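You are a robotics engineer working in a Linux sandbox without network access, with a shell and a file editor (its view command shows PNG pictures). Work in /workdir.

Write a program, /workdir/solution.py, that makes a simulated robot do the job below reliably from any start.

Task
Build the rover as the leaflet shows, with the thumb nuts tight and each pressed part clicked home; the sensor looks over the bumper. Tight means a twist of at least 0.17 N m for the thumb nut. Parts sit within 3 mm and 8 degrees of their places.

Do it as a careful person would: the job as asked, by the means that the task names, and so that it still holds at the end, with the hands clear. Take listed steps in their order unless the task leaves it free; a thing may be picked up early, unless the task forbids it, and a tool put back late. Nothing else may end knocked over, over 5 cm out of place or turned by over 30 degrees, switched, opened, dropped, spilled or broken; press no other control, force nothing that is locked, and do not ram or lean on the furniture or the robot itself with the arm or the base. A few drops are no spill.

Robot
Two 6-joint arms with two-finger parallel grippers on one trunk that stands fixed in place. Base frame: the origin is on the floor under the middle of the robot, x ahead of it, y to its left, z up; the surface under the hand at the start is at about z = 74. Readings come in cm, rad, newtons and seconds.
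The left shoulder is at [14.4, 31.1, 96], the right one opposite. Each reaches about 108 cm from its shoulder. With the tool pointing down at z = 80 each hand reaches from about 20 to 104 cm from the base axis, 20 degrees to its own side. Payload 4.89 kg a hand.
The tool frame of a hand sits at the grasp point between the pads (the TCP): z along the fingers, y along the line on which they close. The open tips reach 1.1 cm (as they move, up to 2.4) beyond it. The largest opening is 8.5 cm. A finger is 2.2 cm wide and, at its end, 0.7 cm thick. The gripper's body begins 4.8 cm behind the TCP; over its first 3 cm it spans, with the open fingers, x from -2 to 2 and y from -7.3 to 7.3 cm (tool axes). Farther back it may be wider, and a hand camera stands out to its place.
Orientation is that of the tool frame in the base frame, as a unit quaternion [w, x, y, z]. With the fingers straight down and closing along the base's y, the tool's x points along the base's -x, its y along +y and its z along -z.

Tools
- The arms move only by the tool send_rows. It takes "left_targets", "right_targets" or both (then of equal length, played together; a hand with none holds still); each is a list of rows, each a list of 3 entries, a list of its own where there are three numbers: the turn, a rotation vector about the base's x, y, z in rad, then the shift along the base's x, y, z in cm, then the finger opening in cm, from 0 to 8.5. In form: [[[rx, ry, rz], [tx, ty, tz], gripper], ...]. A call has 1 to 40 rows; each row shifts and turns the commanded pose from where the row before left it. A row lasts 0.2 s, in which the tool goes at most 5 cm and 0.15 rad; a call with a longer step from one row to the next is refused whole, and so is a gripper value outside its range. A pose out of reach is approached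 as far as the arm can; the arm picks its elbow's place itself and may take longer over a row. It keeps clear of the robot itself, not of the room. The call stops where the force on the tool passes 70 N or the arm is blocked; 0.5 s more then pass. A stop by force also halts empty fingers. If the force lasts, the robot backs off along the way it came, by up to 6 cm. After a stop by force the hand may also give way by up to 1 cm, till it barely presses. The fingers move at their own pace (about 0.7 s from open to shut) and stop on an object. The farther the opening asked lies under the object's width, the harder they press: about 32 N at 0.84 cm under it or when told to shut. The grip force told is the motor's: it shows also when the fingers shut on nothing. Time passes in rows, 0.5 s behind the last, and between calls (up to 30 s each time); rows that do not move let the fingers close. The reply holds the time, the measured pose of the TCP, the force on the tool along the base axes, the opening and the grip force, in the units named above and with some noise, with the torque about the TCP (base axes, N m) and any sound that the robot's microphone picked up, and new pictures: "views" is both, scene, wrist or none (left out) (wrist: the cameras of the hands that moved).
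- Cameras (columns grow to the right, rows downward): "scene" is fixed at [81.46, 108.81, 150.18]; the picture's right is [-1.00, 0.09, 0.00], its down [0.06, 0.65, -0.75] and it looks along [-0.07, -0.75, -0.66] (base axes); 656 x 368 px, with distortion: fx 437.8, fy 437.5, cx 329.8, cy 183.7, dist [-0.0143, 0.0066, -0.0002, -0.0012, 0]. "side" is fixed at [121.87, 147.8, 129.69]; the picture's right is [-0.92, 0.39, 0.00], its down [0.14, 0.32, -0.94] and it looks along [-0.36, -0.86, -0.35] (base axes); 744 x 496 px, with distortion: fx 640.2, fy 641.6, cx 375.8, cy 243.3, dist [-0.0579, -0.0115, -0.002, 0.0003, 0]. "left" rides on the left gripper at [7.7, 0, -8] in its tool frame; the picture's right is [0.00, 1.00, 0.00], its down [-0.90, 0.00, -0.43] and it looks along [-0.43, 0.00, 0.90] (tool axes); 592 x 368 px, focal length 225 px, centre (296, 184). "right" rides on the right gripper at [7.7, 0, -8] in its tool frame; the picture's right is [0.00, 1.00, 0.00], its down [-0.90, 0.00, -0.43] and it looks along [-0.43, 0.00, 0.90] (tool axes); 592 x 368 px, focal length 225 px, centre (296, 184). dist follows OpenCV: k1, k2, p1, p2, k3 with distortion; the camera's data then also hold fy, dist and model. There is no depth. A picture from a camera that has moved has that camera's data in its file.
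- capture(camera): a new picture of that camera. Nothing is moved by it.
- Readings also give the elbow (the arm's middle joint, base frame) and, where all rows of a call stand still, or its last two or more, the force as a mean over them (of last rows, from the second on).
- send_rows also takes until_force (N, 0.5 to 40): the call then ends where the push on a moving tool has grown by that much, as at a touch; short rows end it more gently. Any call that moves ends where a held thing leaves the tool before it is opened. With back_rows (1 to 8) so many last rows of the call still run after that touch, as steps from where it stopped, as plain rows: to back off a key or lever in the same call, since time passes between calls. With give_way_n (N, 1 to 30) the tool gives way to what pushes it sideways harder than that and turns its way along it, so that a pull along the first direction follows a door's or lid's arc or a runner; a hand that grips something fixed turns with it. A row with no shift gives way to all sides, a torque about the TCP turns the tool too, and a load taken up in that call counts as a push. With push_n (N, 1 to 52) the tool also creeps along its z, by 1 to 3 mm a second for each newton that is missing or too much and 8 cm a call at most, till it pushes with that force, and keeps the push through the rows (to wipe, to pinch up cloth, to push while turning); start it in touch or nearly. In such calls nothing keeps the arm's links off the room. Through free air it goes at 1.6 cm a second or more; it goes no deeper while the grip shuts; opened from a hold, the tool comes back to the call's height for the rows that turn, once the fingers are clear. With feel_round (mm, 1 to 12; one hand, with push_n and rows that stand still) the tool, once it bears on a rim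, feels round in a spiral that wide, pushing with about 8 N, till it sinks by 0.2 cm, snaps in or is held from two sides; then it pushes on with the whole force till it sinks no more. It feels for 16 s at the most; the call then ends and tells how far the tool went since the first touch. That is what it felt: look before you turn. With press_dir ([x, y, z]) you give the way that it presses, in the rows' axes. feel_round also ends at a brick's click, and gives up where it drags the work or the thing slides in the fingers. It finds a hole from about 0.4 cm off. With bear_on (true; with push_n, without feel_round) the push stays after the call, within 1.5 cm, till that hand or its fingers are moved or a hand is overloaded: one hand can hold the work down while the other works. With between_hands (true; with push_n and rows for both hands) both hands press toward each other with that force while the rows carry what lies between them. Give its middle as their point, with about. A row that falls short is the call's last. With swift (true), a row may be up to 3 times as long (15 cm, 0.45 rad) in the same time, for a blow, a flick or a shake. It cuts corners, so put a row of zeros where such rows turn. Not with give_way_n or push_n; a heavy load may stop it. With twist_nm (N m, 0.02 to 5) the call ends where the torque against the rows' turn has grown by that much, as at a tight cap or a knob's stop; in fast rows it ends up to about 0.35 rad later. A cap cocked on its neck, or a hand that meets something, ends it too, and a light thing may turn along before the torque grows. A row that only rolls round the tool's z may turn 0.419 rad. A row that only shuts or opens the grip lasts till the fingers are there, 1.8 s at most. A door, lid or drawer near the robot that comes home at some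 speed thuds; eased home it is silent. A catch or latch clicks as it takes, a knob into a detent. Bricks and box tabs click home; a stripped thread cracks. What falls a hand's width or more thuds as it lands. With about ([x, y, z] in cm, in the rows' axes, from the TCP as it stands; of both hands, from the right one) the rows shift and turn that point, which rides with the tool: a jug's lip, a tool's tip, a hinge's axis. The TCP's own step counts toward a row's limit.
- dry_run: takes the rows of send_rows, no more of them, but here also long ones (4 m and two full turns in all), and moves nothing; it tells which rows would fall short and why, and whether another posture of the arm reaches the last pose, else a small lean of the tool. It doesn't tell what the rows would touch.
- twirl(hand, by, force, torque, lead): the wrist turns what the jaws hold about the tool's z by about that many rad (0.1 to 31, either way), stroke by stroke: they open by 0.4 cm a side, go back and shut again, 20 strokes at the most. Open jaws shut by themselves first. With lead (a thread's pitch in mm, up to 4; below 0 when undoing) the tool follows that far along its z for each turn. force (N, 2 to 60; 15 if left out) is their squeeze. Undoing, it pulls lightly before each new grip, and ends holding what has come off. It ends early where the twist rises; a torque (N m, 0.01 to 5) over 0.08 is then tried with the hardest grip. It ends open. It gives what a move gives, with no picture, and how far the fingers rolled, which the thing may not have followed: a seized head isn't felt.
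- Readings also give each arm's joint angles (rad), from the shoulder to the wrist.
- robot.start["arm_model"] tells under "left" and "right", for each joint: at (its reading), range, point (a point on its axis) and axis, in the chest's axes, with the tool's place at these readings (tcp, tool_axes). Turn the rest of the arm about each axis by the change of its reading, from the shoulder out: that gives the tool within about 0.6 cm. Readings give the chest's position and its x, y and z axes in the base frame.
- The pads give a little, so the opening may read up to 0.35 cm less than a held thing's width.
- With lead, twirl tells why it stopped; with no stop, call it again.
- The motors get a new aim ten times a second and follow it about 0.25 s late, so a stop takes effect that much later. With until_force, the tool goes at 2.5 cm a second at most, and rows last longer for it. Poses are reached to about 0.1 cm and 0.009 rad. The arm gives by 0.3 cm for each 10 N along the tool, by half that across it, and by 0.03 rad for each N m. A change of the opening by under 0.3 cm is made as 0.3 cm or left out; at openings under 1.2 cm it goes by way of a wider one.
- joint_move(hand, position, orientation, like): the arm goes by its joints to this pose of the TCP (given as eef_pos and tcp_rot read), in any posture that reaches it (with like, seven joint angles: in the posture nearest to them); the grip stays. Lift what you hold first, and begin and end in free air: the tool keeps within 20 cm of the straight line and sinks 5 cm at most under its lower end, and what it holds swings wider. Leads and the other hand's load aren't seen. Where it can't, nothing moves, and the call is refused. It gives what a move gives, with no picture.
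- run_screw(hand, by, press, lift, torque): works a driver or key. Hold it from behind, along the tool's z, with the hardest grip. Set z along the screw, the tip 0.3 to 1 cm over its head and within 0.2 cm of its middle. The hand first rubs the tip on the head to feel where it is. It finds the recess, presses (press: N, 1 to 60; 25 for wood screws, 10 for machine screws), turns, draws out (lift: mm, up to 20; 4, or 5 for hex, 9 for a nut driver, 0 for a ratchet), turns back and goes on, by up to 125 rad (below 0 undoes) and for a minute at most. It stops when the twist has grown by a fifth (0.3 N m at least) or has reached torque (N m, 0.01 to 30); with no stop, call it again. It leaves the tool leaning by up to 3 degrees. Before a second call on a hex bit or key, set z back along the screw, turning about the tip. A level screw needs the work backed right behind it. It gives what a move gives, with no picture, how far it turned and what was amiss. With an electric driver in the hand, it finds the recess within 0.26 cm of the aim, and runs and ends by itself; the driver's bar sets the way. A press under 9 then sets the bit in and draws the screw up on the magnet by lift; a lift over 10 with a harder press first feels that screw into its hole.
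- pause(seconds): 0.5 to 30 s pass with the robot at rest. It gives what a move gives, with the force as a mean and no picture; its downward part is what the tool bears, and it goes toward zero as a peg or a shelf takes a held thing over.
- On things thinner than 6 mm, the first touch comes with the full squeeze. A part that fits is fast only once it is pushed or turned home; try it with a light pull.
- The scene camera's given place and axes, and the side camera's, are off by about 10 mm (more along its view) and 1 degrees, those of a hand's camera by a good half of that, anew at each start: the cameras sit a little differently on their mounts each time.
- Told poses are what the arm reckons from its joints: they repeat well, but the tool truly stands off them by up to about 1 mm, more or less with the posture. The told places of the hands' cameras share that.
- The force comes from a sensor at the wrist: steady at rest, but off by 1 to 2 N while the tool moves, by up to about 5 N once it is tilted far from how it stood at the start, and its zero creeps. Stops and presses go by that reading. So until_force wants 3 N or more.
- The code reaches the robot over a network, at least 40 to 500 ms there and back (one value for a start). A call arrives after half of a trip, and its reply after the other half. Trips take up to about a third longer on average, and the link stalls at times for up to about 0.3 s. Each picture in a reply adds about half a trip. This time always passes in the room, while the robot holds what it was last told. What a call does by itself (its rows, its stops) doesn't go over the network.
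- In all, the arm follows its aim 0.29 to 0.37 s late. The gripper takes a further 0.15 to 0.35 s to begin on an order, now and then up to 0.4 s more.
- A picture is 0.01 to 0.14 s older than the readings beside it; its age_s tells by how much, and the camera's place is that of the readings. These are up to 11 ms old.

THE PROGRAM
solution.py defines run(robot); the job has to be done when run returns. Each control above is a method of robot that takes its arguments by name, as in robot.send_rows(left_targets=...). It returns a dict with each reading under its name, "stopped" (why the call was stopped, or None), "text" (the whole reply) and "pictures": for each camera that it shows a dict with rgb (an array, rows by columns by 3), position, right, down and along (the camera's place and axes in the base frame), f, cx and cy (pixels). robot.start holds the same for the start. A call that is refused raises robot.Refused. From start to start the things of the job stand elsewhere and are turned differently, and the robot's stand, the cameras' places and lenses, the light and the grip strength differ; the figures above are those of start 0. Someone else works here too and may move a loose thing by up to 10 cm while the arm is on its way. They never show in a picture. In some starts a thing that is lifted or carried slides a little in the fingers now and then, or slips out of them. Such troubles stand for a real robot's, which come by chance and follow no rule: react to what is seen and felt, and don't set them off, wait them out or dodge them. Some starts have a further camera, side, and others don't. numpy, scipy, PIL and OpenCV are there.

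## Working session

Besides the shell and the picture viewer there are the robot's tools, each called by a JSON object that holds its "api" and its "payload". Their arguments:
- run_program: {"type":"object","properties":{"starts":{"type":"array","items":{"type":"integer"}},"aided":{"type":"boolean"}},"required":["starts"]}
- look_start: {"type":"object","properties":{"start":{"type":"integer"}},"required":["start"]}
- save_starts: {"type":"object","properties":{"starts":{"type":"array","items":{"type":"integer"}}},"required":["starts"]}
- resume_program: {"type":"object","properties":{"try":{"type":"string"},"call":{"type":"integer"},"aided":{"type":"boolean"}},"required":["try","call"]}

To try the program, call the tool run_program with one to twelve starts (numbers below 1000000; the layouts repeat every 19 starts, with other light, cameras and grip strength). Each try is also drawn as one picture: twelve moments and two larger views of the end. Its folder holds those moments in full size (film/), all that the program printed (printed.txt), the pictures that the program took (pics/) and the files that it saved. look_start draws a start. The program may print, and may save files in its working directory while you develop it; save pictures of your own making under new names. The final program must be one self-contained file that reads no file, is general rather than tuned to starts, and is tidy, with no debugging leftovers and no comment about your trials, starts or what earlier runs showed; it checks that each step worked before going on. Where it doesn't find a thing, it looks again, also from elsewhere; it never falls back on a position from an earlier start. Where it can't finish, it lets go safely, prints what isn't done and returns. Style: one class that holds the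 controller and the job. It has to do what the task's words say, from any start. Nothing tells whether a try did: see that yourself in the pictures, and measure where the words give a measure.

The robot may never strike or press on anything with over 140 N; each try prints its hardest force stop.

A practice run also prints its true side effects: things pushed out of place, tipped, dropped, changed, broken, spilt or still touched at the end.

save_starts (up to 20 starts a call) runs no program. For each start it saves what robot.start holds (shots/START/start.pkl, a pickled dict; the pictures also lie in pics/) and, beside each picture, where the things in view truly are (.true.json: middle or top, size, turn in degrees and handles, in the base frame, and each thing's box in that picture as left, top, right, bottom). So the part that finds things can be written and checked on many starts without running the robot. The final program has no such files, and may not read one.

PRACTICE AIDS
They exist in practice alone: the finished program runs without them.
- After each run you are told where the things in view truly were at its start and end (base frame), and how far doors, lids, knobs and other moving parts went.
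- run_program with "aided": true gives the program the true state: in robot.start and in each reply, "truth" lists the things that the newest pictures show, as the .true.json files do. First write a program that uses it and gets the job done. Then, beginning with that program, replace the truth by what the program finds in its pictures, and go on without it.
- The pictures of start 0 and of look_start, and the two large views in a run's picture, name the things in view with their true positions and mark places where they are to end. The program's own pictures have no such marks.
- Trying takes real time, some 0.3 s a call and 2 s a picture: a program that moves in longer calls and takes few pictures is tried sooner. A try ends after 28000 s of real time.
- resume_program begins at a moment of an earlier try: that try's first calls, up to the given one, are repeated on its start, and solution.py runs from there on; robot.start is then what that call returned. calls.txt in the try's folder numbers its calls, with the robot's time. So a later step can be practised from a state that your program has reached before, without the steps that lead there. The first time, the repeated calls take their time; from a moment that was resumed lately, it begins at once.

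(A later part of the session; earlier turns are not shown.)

```bash
cd /workdir; mkdir -p dev; cat > dev/geo.py <<'E'
import numpy as np, cv2, pickle, json
def ray(p,uv):
    uv=np.atleast_2d(np.array(uv,float))
    K=np.array([[p['f'],0,p['cx']],[0,p.get('fy',p['f']),p['cy']],[0,0,1]])
    n=cv2.undistortPoints(uv[:,None,:],K,np.array(p.get('dist',np.zeros(5)),float))[:,0]
    return n[:,:1]*np.array(p['right'])+n[:,1:]*np.array(p['down'])+np.array(p['along'])
def onz(p,uv,z):
    r=ray(p,uv); c=np.array(p['position'])
    return c+r*((z-c[2])/r[:,2:])
def tri(obs):
    A=np.zeros((3,3));b=np.zeros(3)
    for p,uv in obs:
        r=ray(p,uv)[0]; r/=np.linalg.norm(r); M=np.eye(3)-np.outer(r,r); A+=M;b+=M@np.array(p['position'])
    return np.linalg.solve(A,b)
E
cd dev; python3 -c "
from geo import *
d=pickle.load(open('../shots/0/start.pkl','rb'))['pictures']
print(onz(d['scene'],[(157,267),(275,172),(311,67),(484,133),(247,367)],74))
print(tri([(d['scene'],(65,148)),(d['side'],(98,186))]),tri([(d['scene'],(218,67)),(d['side'],(218,147))]))
"
```

```text
[[113.36621797  45.88633561  74.        ]
 [ 87.86458719  15.66008857  74.        ]
 [ 74.30329757 -46.27067195  74.        ]
 [ 24.22302623   2.71171541  74.        ]
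 [ 92.76788088  70.27154192  74.        ]]
[124.5374748   39.17198103 102.30114448] [ 99.83579241   5.37810896 100.38347586]
```

```bash
cd /workdir; cat > dev/base.py <<'E'
import pickle, time, os
import numpy as np, cv2
from scipy.spatial.transform import Rotation as Rot
def unit(v):
    v=np.asarray(v,float); return v/np.linalg.norm(v)
def Rz(a): return Rot.from_rotvec([0,0,a]).as_matrix()
def down(yaw, lean=0.0):
    # yaw: direction in which the camera looks; lean>0: fingers point toward that direction
    return Rz(yaw)@Rot.from_rotvec([0,-lean,0]).as_matrix()@np.diag([-1.,1,-1])
CAM=np.array([7.7,0,-8.]); CAMR=np.array([[0,1,0],[-0.9024,0,-0.4308],[-0.4308,0,0.9024]]).T
class B:
    def __init__(s,robot):
        s.r=robot; s.last=robot.start; s.n=0; s.grip={h:min(8.5,robot.start[h+'_finger_gap']) for h in('left','right')}
        s.cmd={h:s.pose(h) for h in('left','right')}
    def pose(s,h):
        q=s.last[h+'_tcp_rot']
        return np.array(s.last[h+'_eef_pos']),Rot.from_quat([q[1],q[2],q[3],q[0]]).as_matrix()
    def call(s,name,**k):
        r=getattr(s.r,name)(**k)
        if 'left_eef_pos' in r or 'right_eef_pos' in r:
            s.last={**s.last,**r}
        if r.get('stopped'): print('STOP',r['stopped'])
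        return r
    def go(s,h,p,R=None,g=None,step=4.5,show=False,**k):
        p0,R0=s.pose(h); R=R0 if R is None else R; p=np.array(p,float)
        if g is not None: s.grip[h]=g
        rv=Rot.from_matrix(R@R0.T).as_rotvec(); d=p-p0
        n=int(max(1,np.ceil(np.linalg.norm(d)/step),np.ceil(np.linalg.norm(rv)/0.14)))
        rows=[[list(rv/n),list(d/n),s.grip[h]]]*n
        for i in range(0,n,40):
            r=s.call('send_rows',**{h+'_targets':rows[i:i+40]},**k)
            if show: print(r['text'])
            if r['stopped']: break
        p1,R1=s.pose(h)
        print('go',h,np.round(p,2),'err',np.round(p1-p,2),np.round(Rot.from_matrix(R1@R.T).as_rotvec(),3),'t',s.last['t'])
        return r
    def snap(s,cam,name=None):
        r=s.call('capture',camera=cam)
        p=dict(r['pictures'][cam]); p['truth']=r.get('truth')
        for h in('left','right'):
            p[h]=s.pose(h)
        p['last']={k:v for k,v in s.last.items() if k not in('pictures','text')}
        pickle.dump(p,open(f'snap_{s.n:03d}_{name or cam}.pkl','wb')); s.n+=1
        return p
    def campose(s,c,along,up=(0,0,1)):
        a=unit(along); r=unit(np.cross(a,up)); d=np.cross(a,r)
        R=np.array([r,d,a]).T@CAMR.T
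        return np.array(c)-R@CAM,R
E
cat > dev/e1.py <<'E'
def run(robot):
    b=B(robot)
    print(os.getcwd(), os.listdir('.'))
    bl=np.array([113.4,45.9,74.3]); br=np.array([87.9,15.7,74.3])
    u=unit(br-bl); back=np.array([-u[1],u[0],0]); up=unit(back*13+np.array([0,0,27.])); n=np.cross(u,up)
    print(u,up,n)
    mid=(bl+br)/2
    b.go('right',[47,-15,108])
    p,R=b.campose(mid+up*15+n*28,-n)
    b.go('left',[60,50,108],R)
    b.go('left',p,R,show=True)
    r=robot.capture(camera='left'); print(r.keys(), r['text'])
    b.snap('left')
    for v,d,cols in((22,15,(-15,-5,5,15)),(13.5,15,(15,5,-5,-15)),(5,16,(-15,-5,5,15))):
        for c in cols:
            look=unit(-n+up*(-0.3 if v<10 else -0.1))
            t=mid+up*v+u*c
            p,R=b.campose(t-look*d,look)
            print(p)
            if p[2]<83: p[2]=83
            b.go('left',p,R)
            b.snap('left')
E
cat dev/base.py dev/e1.py > solution.py
```

```text
(no output)
```

{"api": "run_program", "payload": {"starts": [0], "aided": true}}

```text
start 0: the program ran to its end; ended at 31 s after 29 calls; force stops 0; side effects: none; picture: runs/002_start0/film.png
truly, at the start (base frame, cm): rover chassis middle [82.7, 34.1, 77.4], turned -110.0 degrees; gear motor middle [94.0, 44.2, 75.2], turned 45.0 degrees; gear motor middle [100.0, 42.1, 75.2], turned 25.0 degrees; rover battery middle [105.6, 60.3, 75.1], turned -142.0 degrees; spacer middle [70.2, 27.2, 75.8], turned -119.0 degrees; spacer middle [63.1, 30.2, 75.8], turned -102.0 degrees; spacer middle [65.8, 19.4, 75.8], turned -105.0 degrees; rover deck middle [73.5, 9.7, 76.3], turned -152.0 degrees; motor clip middle [93.7, 54.7, 75.5], turned -135.0 degrees; rover wheel middle [112.0, 52.5, 77.6], turned -57.0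 degrees; motor clip middle [88.6, 49.9, 75.5], turned -134.0 degrees; rover wheel middle [107.2, 49.8, 77.6], turned -57.0 degrees; bumper middle [84.8, 55.6, 75.1], turned -143.0 degrees; thumb nut middle [50.5, 19.6, 74.6], turned -167.0 degrees; thumb nut middle [52.9, 10.6, 74.6], turned -155.0 degrees; thumb nut middle [44.8, 14.6, 74.6], turned -106.0 degrees
truly, at the end (base frame, cm): rover chassis middle [82.7, 34.1, 77.4], turned -110.0 degrees; gear motor middle [94.0, 44.2, 75.2], turned 45.0 degrees; gear motor middle [100.0, 42.1, 75.2], turned 25.0 degrees; rover battery middle [105.6, 60.3, 75.1], turned -142.0 degrees; spacer middle [70.2, 27.2, 75.8], turned -119.0 degrees; spacer middle [63.1, 30.2, 75.8], turned -102.0 degrees; spacer middle [65.8, 19.4, 75.8], turned -105.0 degrees; rover deck middle [73.5, 9.7, 76.3], turned -152.0 degrees; motor clip middle [93.7, 54.7, 75.5], turned -135.0 degrees; rover wheel middle [112.0, 52.5, 77.6], turned -57.0 degrees; motor clip middle [88.6, 49.9, 75.5], turned -134.0 degrees; rover wheel middle [107.2, 49.8, 77.6], turned -57.0 degrees; bumper middle [84.8, 55.6, 75.1], turned -143.0 degrees; thumb nut middle [50.5, 19.6, 74.6], turned -167.0 degrees; thumb nut middle [52.9, 10.6, 74.6], turned -155.0 degrees; thumb nut middle [44.8, 14.6, 74.6], turned -106.0 degrees
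  0.   ] t 2.1
go left [ 60.  50. 108.] err [0.09 0.09 0.03] [-0.001  0.     0.002] t 7.0
t: 9.9
left_eef_pos: [92.32, 37.74, 92.2]
left_tcp_rot: [0.244, 0.665, -0.243, 0.663]
left_contact_force: [1.6, 0.1, -1.2]
left_wrist_torque: [-0.05, -0.12, -0.08]
left_finger_gap: 8.51
left_grip_force: 0.1
left_joint angles: [-0.363, 0.915, 0.0, 1.183, 0.52, -0.504, -0.003]
left_elbow: [37.69, 53.31, 122.01]
right_eef_pos: [46.99, -15.02, 108.01]
right_tcp_rot: [0.001, 0.0, 1.0, 0.0]
right_contact_force: [0.0, 0.3, 0.2]
right_wrist_torque: [-0.04, 0.0, -0.01]
right_finger_gap: 8.51
right_grip_force: 0.0
right_joint angles: [0.305, -0.037, 0.0, 1.768, 1.733, 1.571, 0.305]
right_elbow: [4.31, -41.8, 138.49]
left joints allow a turn about the tool's z of: [2.967, -2.967]
chest position: [0.01, -0.01, 96.01]
chest axes: [[1.0, -0.0002, 0.0], [0.0002, 1.0, 0.0], [0.0, 0.0, 1.0]]
go left [92.44 37.73 92.24] err [-0.12  0.01 -0.04] [-0.003  0.001 -0.002] t 9.9
dict_keys(['stopped', 'text', 'taken', 'truth', 'pictures']) taken
[113.31403211  39.7388873   93.46045365]
go left [113.31  39.74  93.46] err [-8.51 -0.86 -0.48] [-0.025 -0.035  0.004] t 12.3
[106.86255213  32.09831101  93.46045365]
go left [106.86  32.1   93.46] err [-1.91  5.6  -0.43] [-0.026 -0.035  0.005] t 13.7
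[100.41107215  24.45773471  93.46045365]
go left [100.41  24.46  93.46] err [0.04 0.02 0.08] [0.004 0.002 0.003] t 15.6
[93.95959217 16.81715842 93.46045365]
go left [93.96 16.82 93.46] err [ 0.02  0.02 -0.11] [ 0.001  0.002 -0.   ] t 17.4
[91.14218104 19.19609829 85.80193946]
go left [91.14 19.2  85.8 ] err [-0.04  0.01  0.08] [-0.005  0.001  0.   ] t 19.1
[97.59366102 26.83667458 85.80193946]
go left [97.59 26.84 85.8 ] err [-0.06  0.03 -0.01] [ 0.003 -0.003 -0.001] t 20.8
[104.045141    34.47725087  85.80193946]
go left [104.05  34.48  85.8 ] err [ 0.04 -0.08 -0.05] [-0.002  0.002  0.001] t 22.5
[110.49662098  42.11782716  85.80193946]
go left [110.5   42.12  85.8 ] err [-5.63 -6.65 -0.03] [-0.004  0.001 -0.001] t 23.9
[107.09765489  44.98781509  79.90405096]
go left [107.1   44.99  83.  ] err [-2.22 -9.2   2.64] [-0.128 -0.147  0.002] t 25.3
[100.64617491  37.3472388   79.90405096]
go left [100.65  37.35  83.  ] err [-0.07 -0.05  0.05] [ 0.004 -0.003  0.006] t 27.0
[94.19469492 29.70666251 79.90405096]
go left [94.19 29.71 83.  ] err [ 0.05  0.04 -0.04] [ 0.006  0.006 -0.003] t 28.8
[87.74321494 22.06608622 79.90405096]
go left [87.74 22.07 83.  ] err [-0.03  0.02  0.04] [-0.006 -0.001 -0.005] t 30.5
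```

```bash
cd /workdir; ls -R runs/002_start0; head -20 runs/002_start0/printed.txt; head runs/002_start0/calls.txt
```

```text
runs/002_start0:
calls.txt
film
film.png
pics
printed.txt
snap_000_left.pkl
snap_001_left.pkl
snap_002_left.pkl
snap_003_left.pkl
snap_004_left.pkl
snap_005_left.pkl
snap_006_left.pkl
snap_007_left.pkl
snap_008_left.pkl
snap_009_left.pkl
snap_010_left.pkl
snap_011_left.pkl
snap_012_left.pkl
solution.py

runs/002_start0/film:
00_0s.png
01_7s.png
02_7s.png
03_12s.png
04_12s.png
05_17s.png
06_17s.png
07_23s.png
08_23s.png
09_29s.png
10_29s.png
11_31s.png

runs/002_start0/pics:
000_left.json
000_left.png
000_right.json
000_right.png
000_scene.json
000_scene.png
000_side.json
000_side.png
005_left.json
005_left.png
006_left.json
006_left.png
009_left.json
009_left.png
011_left.json
011_left.png
013_left.json
013_left.png
016_left.json
016_left.png
018_left.json
018_left.png
020_left.json
020_left.png
023_left.json
023_left.png
025_left.json
025_left.png
027_left.json
027_left.png
029_left.json
029_left.png
032_left.json
032_left.png
034_left.json
034_left.png
/workdir/runs/002_start0 ['.link', 'solution.py', 'printed.txt', 'pics']
[-0.645148   -0.76405763  0.        ] [ 0.33146013 -0.27987528  0.90100167] [-0.6884172   0.58127942  0.43381562]
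go right [ 47. -15. 108.] err [-0.01 -0.03  0.01] [ 0.002 -0.     0.   ] t 2.1
go left [ 60.  50. 108.] err [0.09 0.09 0.03] [-0.001  0.     0.002] t 7.0
t: 9.9
left_eef_pos: [92.32, 37.74, 92.2]
left_tcp_rot: [0.244, 0.665, -0.243, 0.663]
left_contact_force: [1.6, 0.1, -1.2]
left_wrist_torque: [-0.05, -0.12, -0.08]
left_finger_gap: 8.51
left_grip_force: 0.1
left_joint angles: [-0.363, 0.915, 0.0, 1.183, 0.52, -0.504, -0.003]
left_elbow: [37.69, 53.31, 122.01]
right_eef_pos: [46.99, -15.02, 108.01]
right_tcp_rot: [0.001, 0.0, 1.0, 0.0]
right_contact_force: [0.0, 0.3, 0.2]
right_wrist_torque: [-0.04, 0.0, -0.01]
right_finger_gap: 8.51
right_grip_force: 0.0
right_joint angles: [0.305, -0.037, 0.0, 1.768, 1.733, 1.571, 0.305]
1 2.1 s send_rows
2 7.0 s send_rows
3 9.9 s send_rows
4 10.1 s capture
5 10.4 s capture
6 12.3 s send_rows
7 12.5 s capture
8 13.7 s send_rows
9 13.8 s capture
10 15.6 s send_rows
```

```bash
cd /workdir; cat > dev/mont.py <<'E'
import sys,pickle,cv2,numpy as np
# mont.py out cols scale files...
out,cols,sc=sys.argv[1],int(sys.argv[2]),float(sys.argv[3])
crop=None; fs=sys.argv[4:]
if fs[0].startswith('crop='):
    crop=list(map(int,fs[0][5:].split(','))); fs=fs[1:]
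ims=[]
for f in fs:
    im=pickle.load(open(f,'rb'))['rgb'][:,:,::-1] if f.endswith('pkl') else cv2.imread(f)
    if crop: im=im[crop[1]:crop[3],crop[0]:crop[2]]
    im=cv2.resize(im,None,fx=sc,fy=sc,interpolation=cv2.INTER_CUBIC if sc>=1 else cv2.INTER_AREA)
    if ims: im=cv2.resize(im,ims[0].shape[1::-1])
    cv2.putText(im,f.split('/')[-1][:-4].replace('snap_',''),(4,14),0,0.5,(0,0,255),1)
    ims.append(im)
while len(ims)%cols: ims.append(np.zeros_like(ims[0]))
cv2.imwrite(out,np.vstack([np.hstack(ims[i:i+cols]) for i in range(0,len(ims),cols)]))
E
R=runs/002_start0; python3 dev/mont.py v/a.png 3 1.1 $R/snap_00[0-8]*.pkl; python3 dev/mont.py v/b.png 2 1.5 $R/snap_009*.pkl $R/snap_01*.pkl
```

```text
(no output)
```

View /workdir/v/a.png

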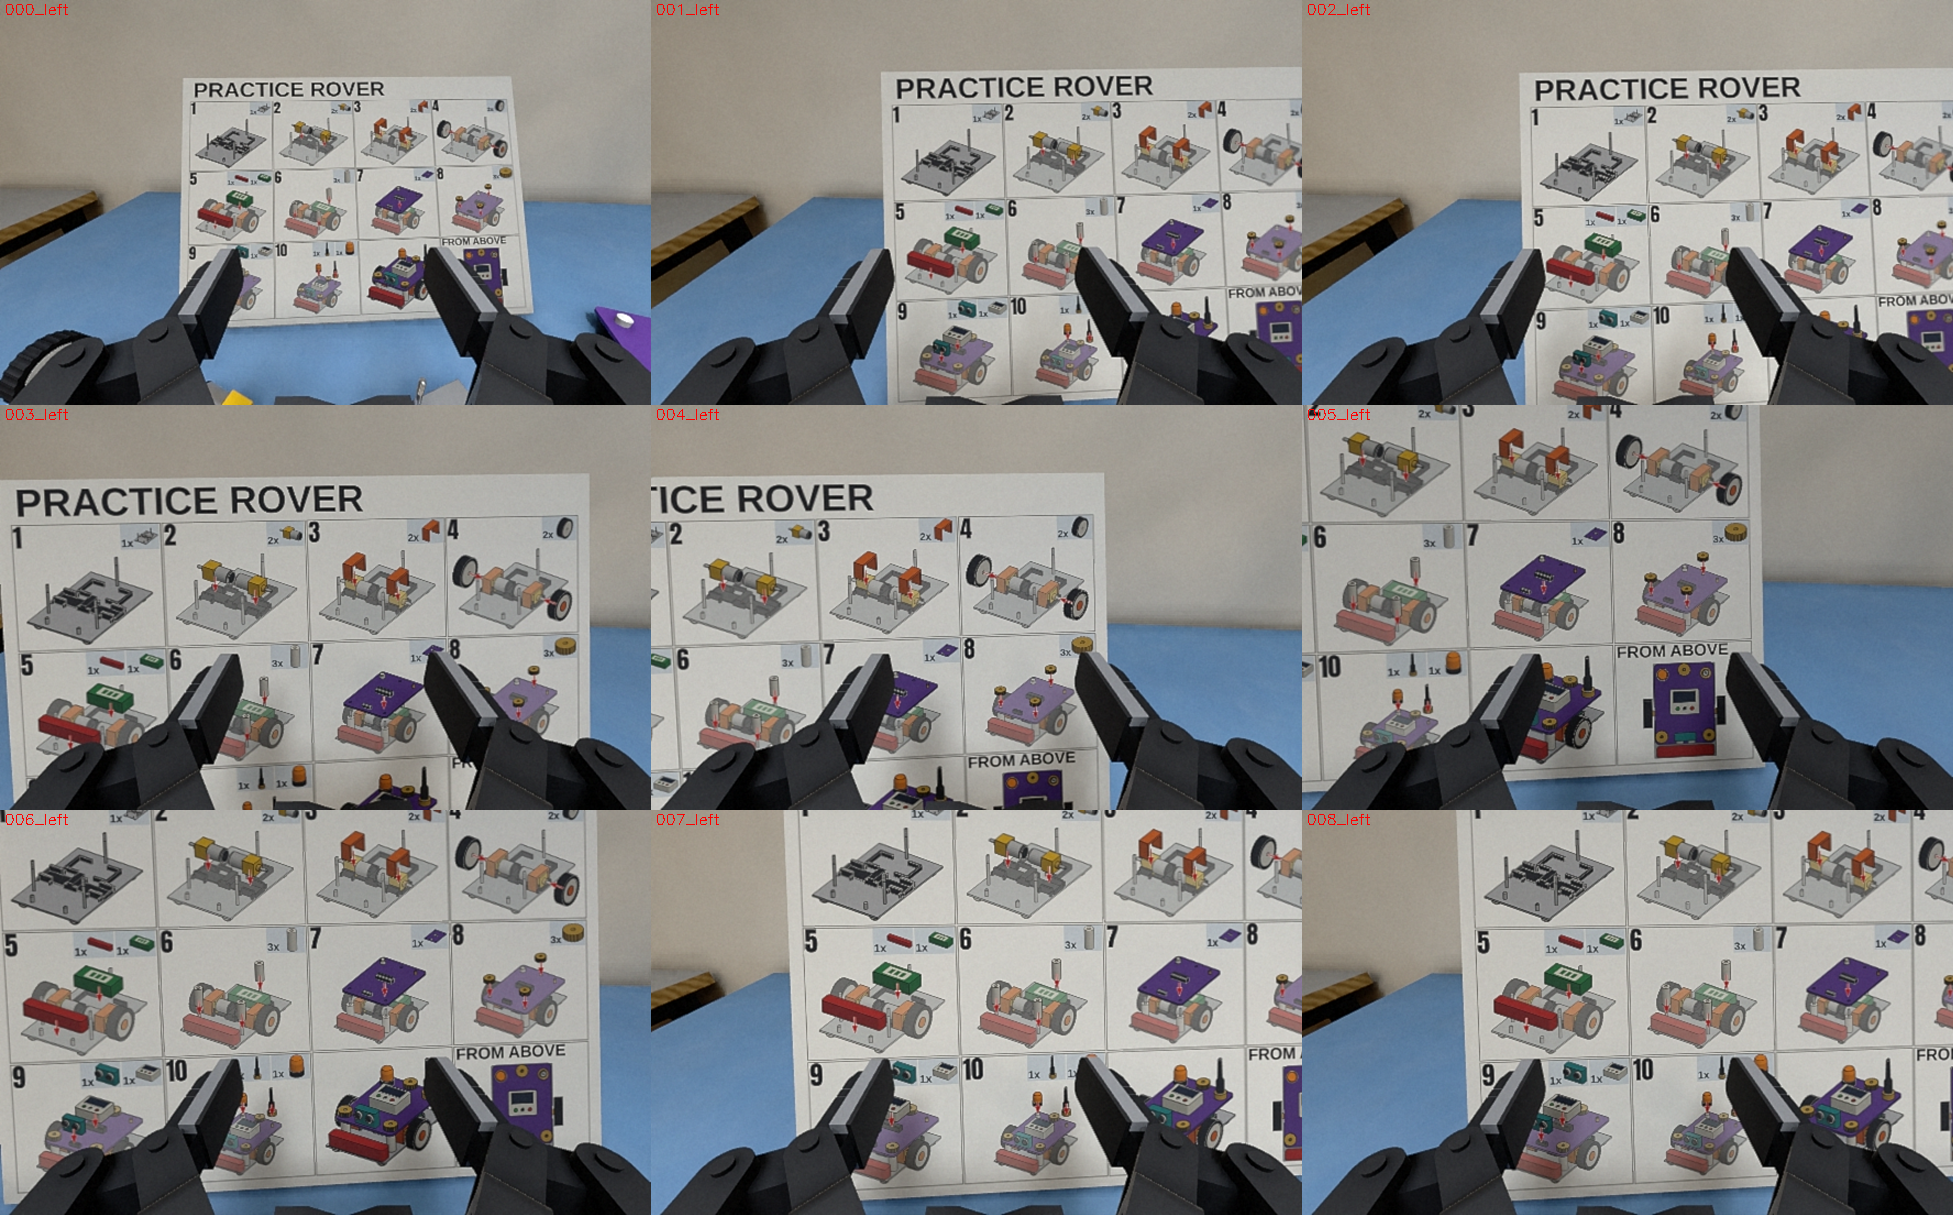

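View /workdir/v/b.png

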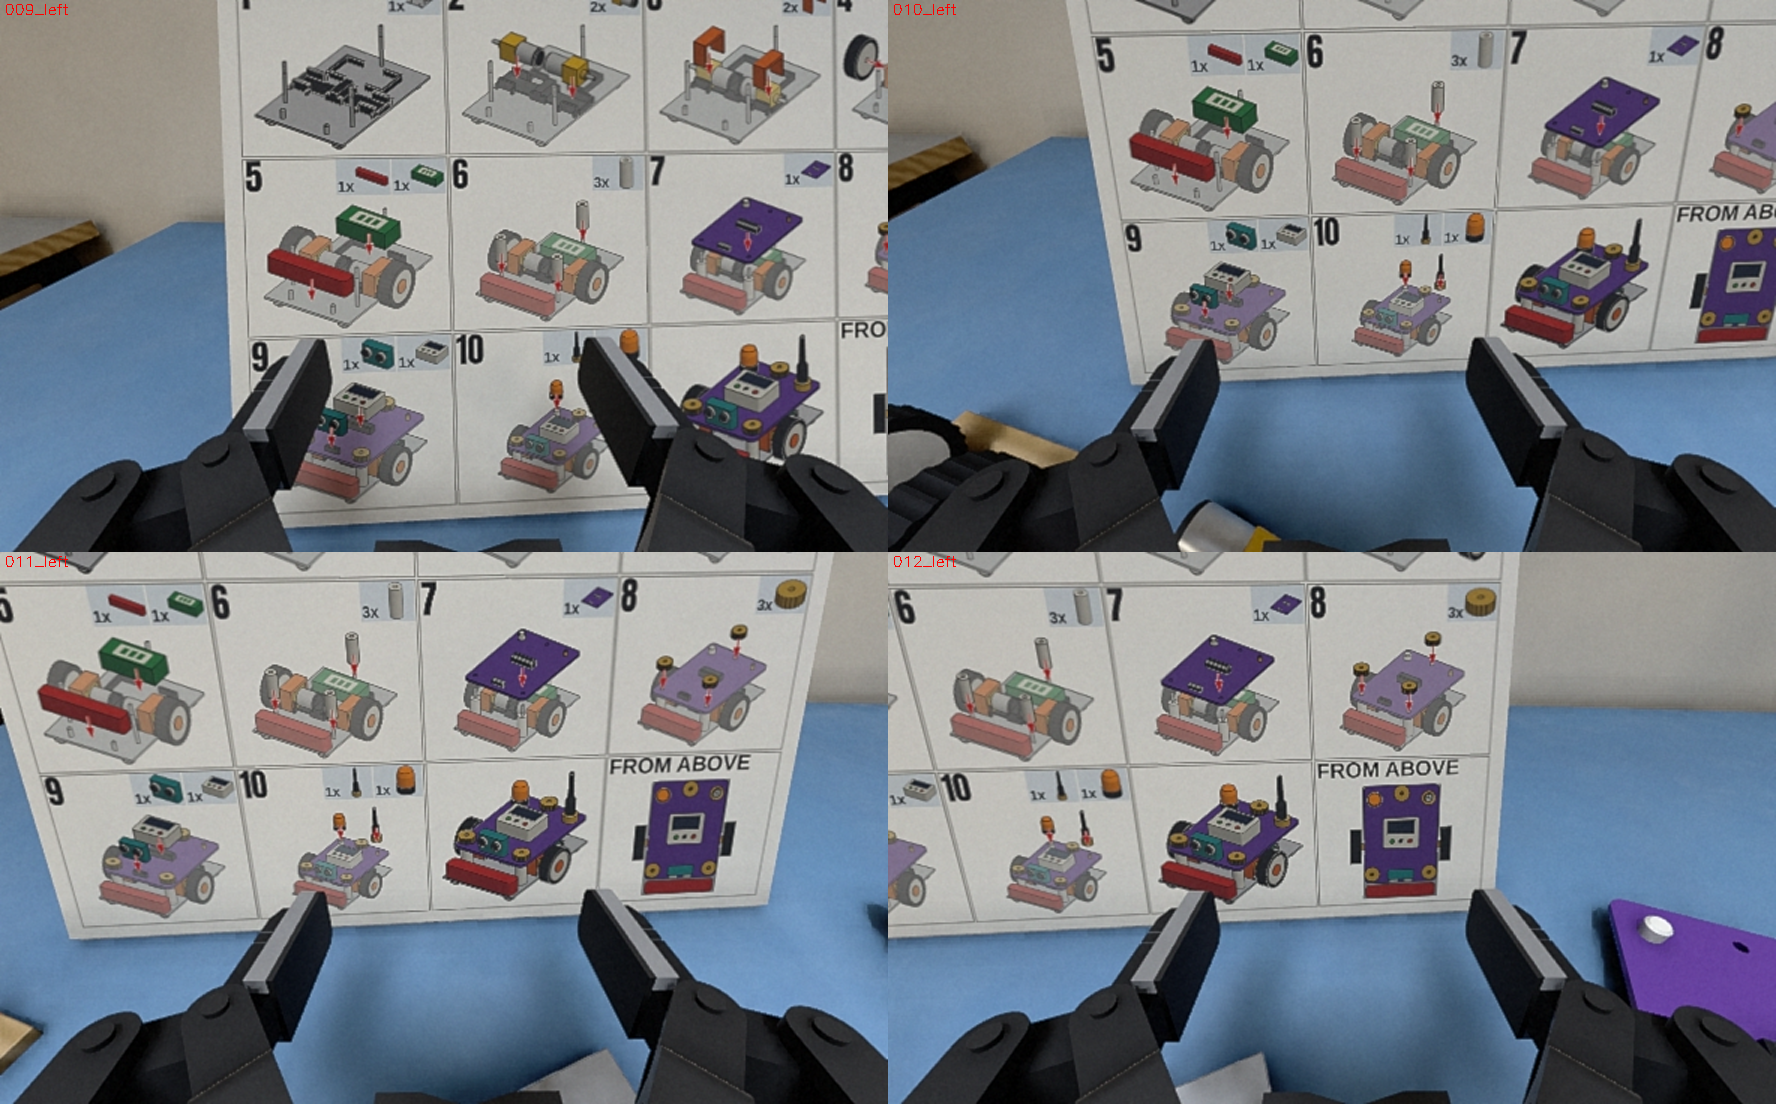

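```bash
cd /workdir; cat > dev/kin0.py <<'E'
import pickle, numpy as np
from scipy.spatial.transform import Rotation as Rot
np.set_printoptions(precision=3,suppress=True,linewidth=150)
for s in (0,1,2):
  m=pickle.load(open(f'/workdir/shots/{s}/start.pkl','rb'))['arm_model']
  for h in('left','right'):
    a=m[h]; P=np.array(a['point']);A=np.array(a['axis']); q=np.array(a['at'])
    tcp=np.array(a['tcp']); T=np.array(a['tool_axes']).T
    # to zero config
    P=P.copy();A=A.copy()
    for i in range(7):
        if i==2: continue
        R=Rot.from_rotvec(-q[i]*A[i]/np.linalg.norm(A[i])).as_matrix()
        c=P[i].copy()
        P[i+1:]=(P[i+1:]-c)@R.T+c; A[i+1:]=A[i+1:]@R.T; tcp=R@(tcp-c)+c; T=R@T
    if s<2: print(h);print(np.c_[P,A]);print(tcp,T.ravel())
E
python3 dev/kin0.py
```

```text
left
[[ 6.    42.     0.     0.     0.    -1.   ]
 [ 6.003 28.199  0.    -0.     1.     0.   ]
 [ 6.003 28.199  0.     0.     0.     0.   ]
 [ 5.998 41.306 42.504 -0.     1.     0.   ]
 [ 6.004 41.303 81.708  0.    -1.    -0.   ]
 [ 6.008 28.6   81.708  1.     0.     0.   ]
 [16.006 18.603 81.708 -0.     1.     0.   ]]
[16.009  4.403 81.714] [-1.  0.  0. -0.  0. -1. -0. -1. -0.]
right
[[  6.    -42.      0.      0.      0.      1.   ]
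 [  6.001 -28.197   0.      0.      1.      0.   ]
 [  6.001 -28.197   0.      0.      0.      0.   ]
 [  5.993 -41.301  42.497   0.      1.      0.   ]
 [  5.99  -41.301  81.707  -0.     -1.     -0.   ]
 [  5.988 -28.604  81.707  -1.      0.     -0.   ]
 [ 15.988 -18.606  81.709   0.      1.     -0.   ]]
[15.992 -4.406 81.708] [-1. -0.  0.  0.  0.  1. -0.  1. -0.]
left
[[ 6.    42.     0.     0.     0.    -1.   ]
 [ 6.    28.206  0.    -0.     1.     0.   ]
 [ 6.    28.206  0.     0.     0.     0.   ]
 [ 5.996 41.296 42.502 -0.     1.    -0.   ]
 [ 5.999 41.296 81.703  0.    -1.    -0.   ]
 [ 6.    28.601 81.703  1.     0.     0.   ]
 [16.    18.599 81.704 -0.     1.     0.   ]]
[16.003  4.399 81.703] [-1.  0.  0. -0.  0. -1. -0. -1. -0.]
right
[[  6.    -42.      0.      0.      0.      1.   ]
 [  5.995 -28.201   0.     -0.      1.      0.   ]
 [  5.995 -28.201   0.      0.      0.      0.   ]
 [  6.002 -41.302  42.498  -0.      1.      0.   ]
 [  5.999 -41.303  81.694   0.     -1.     -0.   ]
 [  6.004 -28.606  81.694  -1.     -0.     -0.   ]
 [ 15.998 -18.604  81.696  -0.      1.     -0.   ]]
[15.996 -4.404 81.704] [-1.  0. -0. -0.  0.  1.  0.  1. -0.]
```

```bash
cd /workdir; cat >> dev/base.py <<'E'
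def ik(h,p,R):
    """joint angles (q0,q1,q3,q4,q5,q6) and reach margin"""
    p=np.array(p,float); R=np.array(R)
    if h=='right':
        M=np.diag([1,-1,1.]); p=M@p; R=M@R@M
    c=p-24.2*R[:,2]-np.array([6,42,96.])
    phi=np.arctan2(c[1],c[0])+np.arcsin(13.4/np.hypot(c[0],c[1]))
    c=Rz(-phi)@c; R=Rz(-phi)@R; z=R[:,2]
    q5=np.arccos(-z[1]); psi=np.arctan2(-z[0],-z[2])
    a=np.array([np.cos(psi),0,-np.sin(psi)])
    w=c-10*a; d=np.hypot(w[0],w[2])
    q3=np.arccos(np.clip((d*d-42.5**2-39.2**2)/(2*42.5*39.2),-1,1))
    q1=np.arctan2(w[0],w[2])-np.arctan2(39.2*np.sin(q3),42.5+39.2*np.cos(q3))
    q6=np.arctan2(-a@R[:,1]*1.0,-a@R[:,0])
    return np.array([-phi,q1,q3,q1+q3-psi,q5,-q6]),81.7-d
E
cd dev; python3 -c "
from base import *
print(ik('left',[42.79, 53.47, 105.33],down(0)))
print(ik('right',[47.04, 6.28, 105.84],down(0)))
print(ik('left',[92.32, 37.74, 92.2],Rot.from_quat([0.665, -0.243, 0.663,0.244]).as_matrix()))
from geo import *
d=pickle.load(open('../shots/0/start.pkl','rb'))['pictures']
print(onz(d['right'],[(249,136),(345,191),(382,205),(239,224)],75))
for lean in range(0,90,10):
    print(lean,[round(ik('left',[x,y,z],down(0.2,np.radians(lean)))[1],1) for x,y,z in [(113,56,77.6),(111,55.5,79),(106,60,75.3),(108,32,75.3)]])
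"
```

```text
(array([-0.65735953, -0.29648945,  2.04981918,  1.75332973,  1.57079633,
        0.65735953]), np.float64(39.18964307878041))
(array([ 0.65319935,  0.3170322 ,  1.41626417,  1.73329638,  1.57079633,
       -0.65319935]), np.float64(19.60536043750563))
(array([-0.36223529,  1.2282795 ,  1.13890117,  3.93350023,  0.5055847 ,
       -3.13997709]), np.float64(12.869477598790297))
[[48.62131248 -1.82030718 75.        ]
 [59.31569167 15.80594462 75.        ]
 [62.45444541 23.4909802  75.        ]
 [67.07735847 -5.54690236 75.        ]]
0 [np.float64(-15.5), np.float64(-13.6), np.float64(-9.1), np.float64(-10.0)]
10 [np.float64(-11.4), np.float64(-9.4), np.float64(-4.9), np.float64(-6.0)]
20 [np.float64(-7.7), np.float64(-5.6), np.float64(-1.3), np.float64(-2.5)]
30 [np.float64(-4.6), np.float64(-2.5), np.float64(1.7), np.float64(0.3)]
40 [np.float64(-2.3), np.float64(-0.1), np.float64(3.9), np.float64(2.3)]
50 [np.float64(-1.0), np.float64(1.3), np.float64(5.1), np.float64(3.3)]
60 [np.float64(-0.6), np.float64(1.6), np.float64(5.2), np.float64(3.3)]
70 [np.float64(-1.4), np.float64(1.0), np.float64(4.3), np.float64(2.2)]
80 [np.float64(-3.1), np.float64(-0.7), np.float64(2.3), np.float64(0.2)]
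```

```bash
cd /workdir; sed -i 's/q1+q3-psi,q5,-q6\]/q1+q3-psi,q5,q6]/' dev/base.py; cat >> dev/base.py <<'E'
def viewpose(t,d,az,lean,up=0.0):
    """tool pose with target t at distance d on the ray 'up' rad above the optical axis"""
    R=down(np.radians(az),np.radians(lean))
    ray=R@CAMR@np.array([0,-np.sin(up),np.cos(up)])
    return np.array(t)-ray*d-R@CAM,R
E
cat > dev/e2.py <<'E'
V=[]
C=(82.7,34.1,75)
V+=[('all',(92,45,74),32,5,0),('ch',C,24,-20,-25),('ch',C,19,-20,-25),('ch',C,18,-20,10),('ch',C,18,25,10),('ch',C,18,70,10),('ch',C,17,70,30),('ch',C,18,115,5),('ch',C,18,160,5),('ch',C,18,70,-20),('ch',C,18,-65,10),('ch',C,18,-110,10),('ch',C,17,-110,30)]
M=(96,43,75)
V+=[('mo',M,15,0,-5),('mo',M,15,-45,20),('mo',M,15,40,25),('mo',M,14,100,10)]
K=(91,52,75.5)
V+=[('cl',K,15,0,-10),('cl',K,15,45,30),('cl',K,15,-45,30)]
V+=[('bu',(85,55.6,75),15,-53,10),('bu',(85,55.6,75),15,37,20)]
V+=[('ba',(105.6,60.3,75),15,10,30),('wh',(109,51,77),16,10,25),('wh',(109,51,77),16,-25,35),('wh',(109,51,77),16,33,40)]
D=(73.5,9.7,76)
V+=[('de',D,19,-62,-25),('de',D,16,-62,10),('de',D,16,28,10),('de',D,16,-62,35),('de',D,16,-140,10),('de',D,16,-17,35)]
V+=[('an',(67,-5.5,76),15,-30,30),('se',(48.6,-1.8,75),13,-30,30),('se',(48.6,-1.8,75),13,-110,30),('se',(48.6,-1.8,75),13,-50,-10),('se',(48.6,-1.8,75),13,50,20)]
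V+=[('nu',(50,15,75),14,-30,-10),('nu',(50,15,75),14,-30,30),('co',(60,18,75),14,-30,-10),('co',(60,18,75),14,-30,30),('co',(62,22,75),14,-100,25),('sp',(65,27,75),14,-30,25)]
def run(robot):
    b=B(robot)
    b.go('right',[40,-40,108])
    for n,t,d,az,lean in V:
        p,R=viewpose(t,d,az,lean,0.1)
        while p[2]<83.5 or ik('left',p,R)[1]<1:
            d+=0.5; p,R=viewpose(t,d,az,lean,0.1)
            if d>40: break
        if d>40: continue
        p0,R0=b.pose('left')
        if Rot.from_matrix(R@R0.T).magnitude()>0.6:
            b.go('left',[min(p0[0],92),p0[1],92]); 
            b.go('left',[min(p[0],92),p[1],92],R)
        b.go('left',p,R)
        print(n,d,np.round(ik('left',*b.pose('left'))[0],3),b.last['left_joint angles'])
        b.snap('left',n)
E
cat dev/base.py dev/e2.py > solution.py; python3 -c "
from solution import *
for n,t,d,az,lean in V:
    p,R=viewpose(t,d,az,lean,0.1); q,m=ik('left',p,R); print(n,p.round(1),q.round(2),round(m,1))
" | head -50
```

```text
all [88.9 44.7 96.1] [-0.2   0.88  0.76  1.64  1.57 -0.11] 5.9
ch [88.1 32.1 88.4] [-0.    1.35  0.    0.94  1.72 -0.32] -2.9
ch [87.7 32.3 83.4] [-0.    1.41  0.    1.    1.72 -0.32] -1.5
ch [82.7 34.1 84.1] [-0.1   0.74  1.39  2.29  1.5  -0.44] 18.9
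ch [82.7 34.1 84.1] [-0.05  0.76  1.37  2.29  1.64  0.38] 18.4
ch [82.7 34.1 84.1] [-0.02  0.8   1.26  2.12  1.73  1.2 ] 15.7
ch [81.9 31.9 82.9] [0.11 0.83 1.34 2.31 2.08 1.3 ] 17.6
ch [82.4 34.8 84. ] [-0.06  0.82  1.19  1.97  1.65  1.95] 13.9
ch [81.9 34.4 84. ] [-0.07  0.83  1.16  1.9   1.61  2.73] 13.2
ch [84.3 38.4 82.8] [-0.22  0.92  1.03  1.75  1.28  0.98] 10.5
ch [82.7 34.1 84.1] [-0.12  0.77  1.31  2.13  1.4  -1.25] 16.8
ch [82.7 34.1 84.1] [-0.12  0.83  1.16  1.91  1.42 -2.05] 13.4
ch [83.5 36.3 82.9] [-0.23  0.95  0.98  1.63  1.14 -2.22] 9.7
mo [99.1 43.  80.9] [-0.15  1.45  0.    1.37  1.58 -0.15] -3.2
mo [96.3 42.7 81.6] [-0.24  1.07  0.87  2.13  1.27 -0.99] 7.6
mo [95.8 42.9 81.6] [-0.09  1.04  0.99  2.4   1.81  0.56] 9.8
mo [95.6 45.  80.6] [-0.14  1.26  0.43  1.68  1.75  1.61] 1.9
cl [94.6 52.  81.1] [-0.25  1.44  0.    1.27  1.61 -0.25] -1.5
cl [90.4 51.4 82.1] [-0.19  0.92  1.27  2.64  1.86  0.53] 16.0
cl [90.4 52.6 82.1] [-0.42  0.92  1.2   2.33  1.09 -1.15] 14.2
bu [85.9 54.4 81.5] [-0.37  0.89  1.16  2.09  1.4  -1.29] 13.3
bu [85.3 55.8 81.6] [-0.31  0.83  1.39  2.55  1.69  0.32] 19.0
ba [104.8  60.2  81.6] [-0.33  1.29  0.55  2.35  1.49 -0.14] 3.0
wh [108.1  50.8  84.4] [-0.22  1.5   0.    1.93  1.55 -0.04] -0.8
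wh [107.   51.9  84.1] [-0.33  1.33  0.41  2.21  1.16 -0.66] 1.7
wh [106.7  49.5  83.9] [-0.14  1.3   0.55  2.5   1.84  0.34] 3.1
de [76.   5.  84.4] [ 0.4   1.13  0.55  1.34  1.84 -0.64] 3.1
de [74.   8.8 83.3] [ 0.23  0.73  1.42  2.27  1.44 -0.84] 19.8
de [74.4 10.2 83.3] [0.3  0.75 1.4  2.27 1.69 0.78] 19.1
de [72.5 11.6 83.1] [ 0.08  0.67  1.77  2.8   1.07 -0.91] 29.8
de [72.7  9.  83.3] [ 0.23  0.79  1.25  1.94  1.43 -2.22] 15.5
de [71.4 10.3 83.1] [ 0.26  0.68  1.85  3.14  1.55 -0.03] 32.4
an [66.3 -5.1 82.6] [ 0.48  0.73  1.68  2.93  1.55 -0.04] 27.1
se [49.2 -2.2 80.3] [0.59 0.57 2.13 3.22 1.6  0.06] 41.9
se [48.3 -2.5 80.3] [ 0.38  0.54  1.95  2.52  1.05 -1.53] 35.9
se [51.2 -4.9 78.6] [ 0.61  0.7   1.54  2.07  1.62 -0.26] 23.0
se [49.7 -0.5 80.1] [0.69 0.59 1.79 2.39 1.92 1.56] 30.6
nu [53.3 13.1 79.6] [ 0.32  0.51  1.85  2.19  1.61 -0.2 ] 32.6
nu [50. 15. 81.] [ 0.21  0.42  2.44  3.36  1.42 -0.27] 53.3
co [63.3 16.1 79.6] [ 0.23  0.65  1.61  2.09  1.62 -0.29] 25.1
co [60. 18. 81.] [ 0.1   0.51  2.22  3.22  1.36 -0.37] 45.4
co [61.9 21.5 80.9] [-0.05  0.51  1.89  2.3   1.15 -1.82] 33.9
sp [65.4 26.8 80.9] [-0.07  0.51  2.1   2.98  1.33 -0.54] 41.1
```

```bash
cd /workdir; sed -i "s/('ch',C,24,-20,-25),('ch',C,19,-20,-25)/('ch',C,24,-20,-12),('ch',C,19,-20,-15)/; s/('mo',M,15,0,-5)/('mo',M,15,0,5)/; s/('cl',K,15,0,-10)/('cl',K,15,0,0)/; s/('wh',(109,51,77),16,10,25)/('wh',(109,51,77),16,10,32)/" dev/e2.py; cat dev/base.py dev/e2.py > solution.py
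```

```text
(no output)
```

{"api": "run_program", "payload": {"starts": [0], "aided": true}}

```text
start 0: the program ran to its end; ended at 211 s after 151 calls; force stops 0; side effects: none; picture: runs/003_start0/film.png
truly, at the start (base frame, cm): rover chassis middle [82.7, 34.1, 77.4], turned -110.0 degrees; gear motor middle [94.0, 44.2, 75.2], turned 45.0 degrees; gear motor middle [100.0, 42.1, 75.2], turned 25.0 degrees; rover battery middle [105.6, 60.3, 75.1], turned -142.0 degrees; spacer middle [70.2, 27.2, 75.8], turned -119.0 degrees; spacer middle [63.1, 30.2, 75.8], turned -102.0 degrees; spacer middle [65.8, 19.4, 75.8], turned -105.0 degrees; rover deck middle [73.5, 9.7, 76.3], turned -152.0 degrees; motor clip middle [93.7, 54.7, 75.5], turned -135.0 degrees; rover wheel middle [112.0, 52.5, 77.6], turned -57.0 degrees; motor clip middle [88.6, 49.9, 75.5], turned -134.0 degrees; rover wheel middle [107.2, 49.8, 77.6], turned -57.0 degrees; bumper middle [84.8, 55.6, 75.1], turned -143.0 degrees; thumb nut middle [50.5, 19.6, 74.6], turned -167.0 degrees; thumb nut middle [52.9, 10.6, 74.6], turned -155.0 degrees; thumb nut middle [44.8, 14.6, 74.6], turned -106.0 degrees
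truly, at the end (base frame, cm): rover chassis middle [82.7, 34.1, 77.4], turned -110.0 degrees; gear motor middle [94.0, 44.2, 75.2], turned 45.0 degrees; gear motor middle [100.0, 42.1, 75.2], turned 25.0 degrees; rover battery middle [105.6, 60.3, 75.1], turned -142.0 degrees; spacer middle [70.2, 27.2, 75.8], turned -119.0 degrees; spacer middle [63.1, 30.2, 75.8], turned -102.0 degrees; spacer middle [65.8, 19.4, 75.8], turned -105.0 degrees; rover deck middle [73.5, 9.7, 76.3], turned -152.0 degrees; motor clip middle [93.7, 54.7, 75.5], turned -135.0 degrees; rover wheel middle [112.0, 52.5, 77.6], turned -57.0 degrees; motor clip middle [83.6, 44.1, 75.5], turned -156.0 degrees; rover wheel middle [107.2, 49.8, 77.6], turned -57.0 degrees; bumper middle [84.8, 55.6, 75.1], turned -143.0 degrees; thumb nut middle [50.5, 19.6, 74.6], turned -167.0 degrees; thumb nut middle [52.9, 10.6, 74.6], turned -155.0 degrees; thumb nut middle [44.8, 14.6, 74.6], turned -106.0 degrees
17  1.537  1.982  1.616 -0.266] [0.609, 0.618, 0.0, 1.538, 1.983, 1.616, -0.265]
go left [50.61 -4.18 92.  ] err [0.02 0.   0.  ] [-0.004 -0.005  0.001] t 174.0
go left [47.81 -2.74 92.  ] err [-0.04 -0.05 -0.04] [-0.009 -0.001 -0.   ] t 177.4
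go left [47.81 -2.74 83.56] err [-0.    0.02  0.02] [0.006 0.001 0.009] t 178.7
se 17.5 [0.737 0.545 1.745 2.268 1.923 1.621] [0.737, 0.545, 0.0, 1.745, 2.269, 1.922, 1.62]
go left [47.81 -2.72 92.  ] err [-0.01 -0.03 -0.02] [-0.003 -0.002 -0.002] t 180.2
go left [52.71 13.43 92.  ] err [ 0.06 -0.01 -0.02] [-0.001  0.002 -0.007] t 183.4
go left [52.71 13.43 83.52] err [-0.06 -0.   -0.02] [0.002 0.003 0.004] t 184.6
nu 18.0 [ 0.318  0.433  1.846  2.105  1.607 -0.198] [0.319, 0.433, 0.0, 1.847, 2.107, 1.606, -0.199]
go left [52.65 13.43 92.  ] err [0.03 0.02 0.07] [-0.003 -0.003  0.   ] t 186.4
go left [47.33 16.54 92.  ] err [-0.03  0.03 -0.04] [ 0.004 -0.005  0.004] t 188.4
go left [47.33 16.54 83.54] err [ 0.07  0.03 -0.  ] [-0.     0.004 -0.003] t 189.7
nu 18.0 [ 0.182  0.289  2.512  3.295  1.4   -0.3  ] [0.182, 0.288, 0.0, 2.512, 3.292, 1.398, -0.304]
go left [47.4  16.57 92.  ] err [-0.06 -0.02  0.01] [-0.001  0.    -0.002] t 191.2
go left [62.71 16.43 92.  ] err [-0.03 -0.01 -0.02] [ 0.    -0.002 -0.001] t 193.1
go left [62.71 16.43 83.52] err [ 0.06 -0.03  0.03] [ 0.003  0.001 -0.001] t 194.4
co 18.0 [ 0.228  0.578  1.606  2.015  1.624 -0.291] [0.227, 0.578, 0.0, 1.607, 2.018, 1.623, -0.291]
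go left [62.77 16.4  92.  ] err [0.03 0.   0.01] [-0.001 -0.004 -0.   ] t 195.9
go left [57.33 19.54 92.  ] err [-0.03  0.02  0.04] [0.002 0.004 0.003] t 197.8
go left [57.33 19.54 83.54] err [ 0.03  0.03 -0.01] [-0.     0.002  0.002] t 199.1
co 18.0 [ 0.072  0.391  2.305  3.174  1.352 -0.396] [0.073, 0.391, 0.0, 2.306, 3.175, 1.351, -0.396]
go left [57.36 19.57 92.  ] err [ 0.03 -0.03  0.01] [-0.    -0.002  0.   ] t 200.7
go left [62.4  24.29 92.  ] err [ 0.02  0.05 -0.04] [ 0.     0.006 -0.002] t 203.3
go left [62.4  24.29 83.78] err [-0.   -0.04  0.02] [-0.001 -0.003 -0.003] t 204.6
co 18.0 [-0.099  0.46   1.875  2.211  1.151 -1.875] [-0.099, 0.461, 0.0, 1.874, 2.21, 1.15, -1.876]
go left [62.4  24.25 92.  ] err [-0.02 -0.01  0.04] [ 0.001 -0.001  0.   ] t 206.1
go left [62.99 28.16 92.  ] err [0.06 0.07 0.03] [-0.004  0.001  0.002] t 208.9
go left [62.99 28.16 83.78] err [ 0.03 -0.   -0.04] [ 0.003 -0.003  0.002] t 210.4
sp 18.0 [-0.096  0.401  2.172  2.939  1.326 -0.573] [-0.096, 0.4, 0.0, 2.173, 2.937, 1.326, -0.574]
```

```bash
cd /workdir; R=runs/003_start0; ls $R/*.pkl | xargs -n1 basename | tr '\n' ' '; python3 dev/mont.py v/a.png 2 2.6 crop=110,0,490,300 $R/snap_00[1-4]*.pkl;  python3 dev/mont.py v/b.png 2 2.6 crop=110,0,490,300 $R/snap_00[5-8]*.pkl
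```

```text
snap_000_all.pkl snap_001_ch.pkl snap_002_ch.pkl snap_003_ch.pkl snap_004_ch.pkl snap_005_ch.pkl snap_006_ch.pkl snap_007_ch.pkl snap_008_ch.pkl snap_009_ch.pkl snap_010_ch.pkl snap_011_ch.pkl snap_012_ch.pkl snap_013_mo.pkl snap_014_mo.pkl snap_015_mo.pkl snap_016_mo.pkl snap_017_cl.pkl snap_018_cl.pkl snap_019_cl.pkl snap_020_bu.pkl snap_021_bu.pkl snap_022_ba.pkl snap_023_wh.pkl snap_024_wh.pkl snap_025_wh.pkl snap_026_de.pkl snap_027_de.pkl snap_028_de.pkl snap_029_de.pkl snap_030_de.pkl snap_031_de.pkl snap_032_an.pkl snap_033_se.pkl snap_034_se.pkl snap_035_se.pkl snap_036_se.pkl snap_037_nu.pkl snap_038_nu.pkl snap_039_co.pkl snap_040_co.pkl snap_041_co.pkl snap_042_sp.pkl 
```

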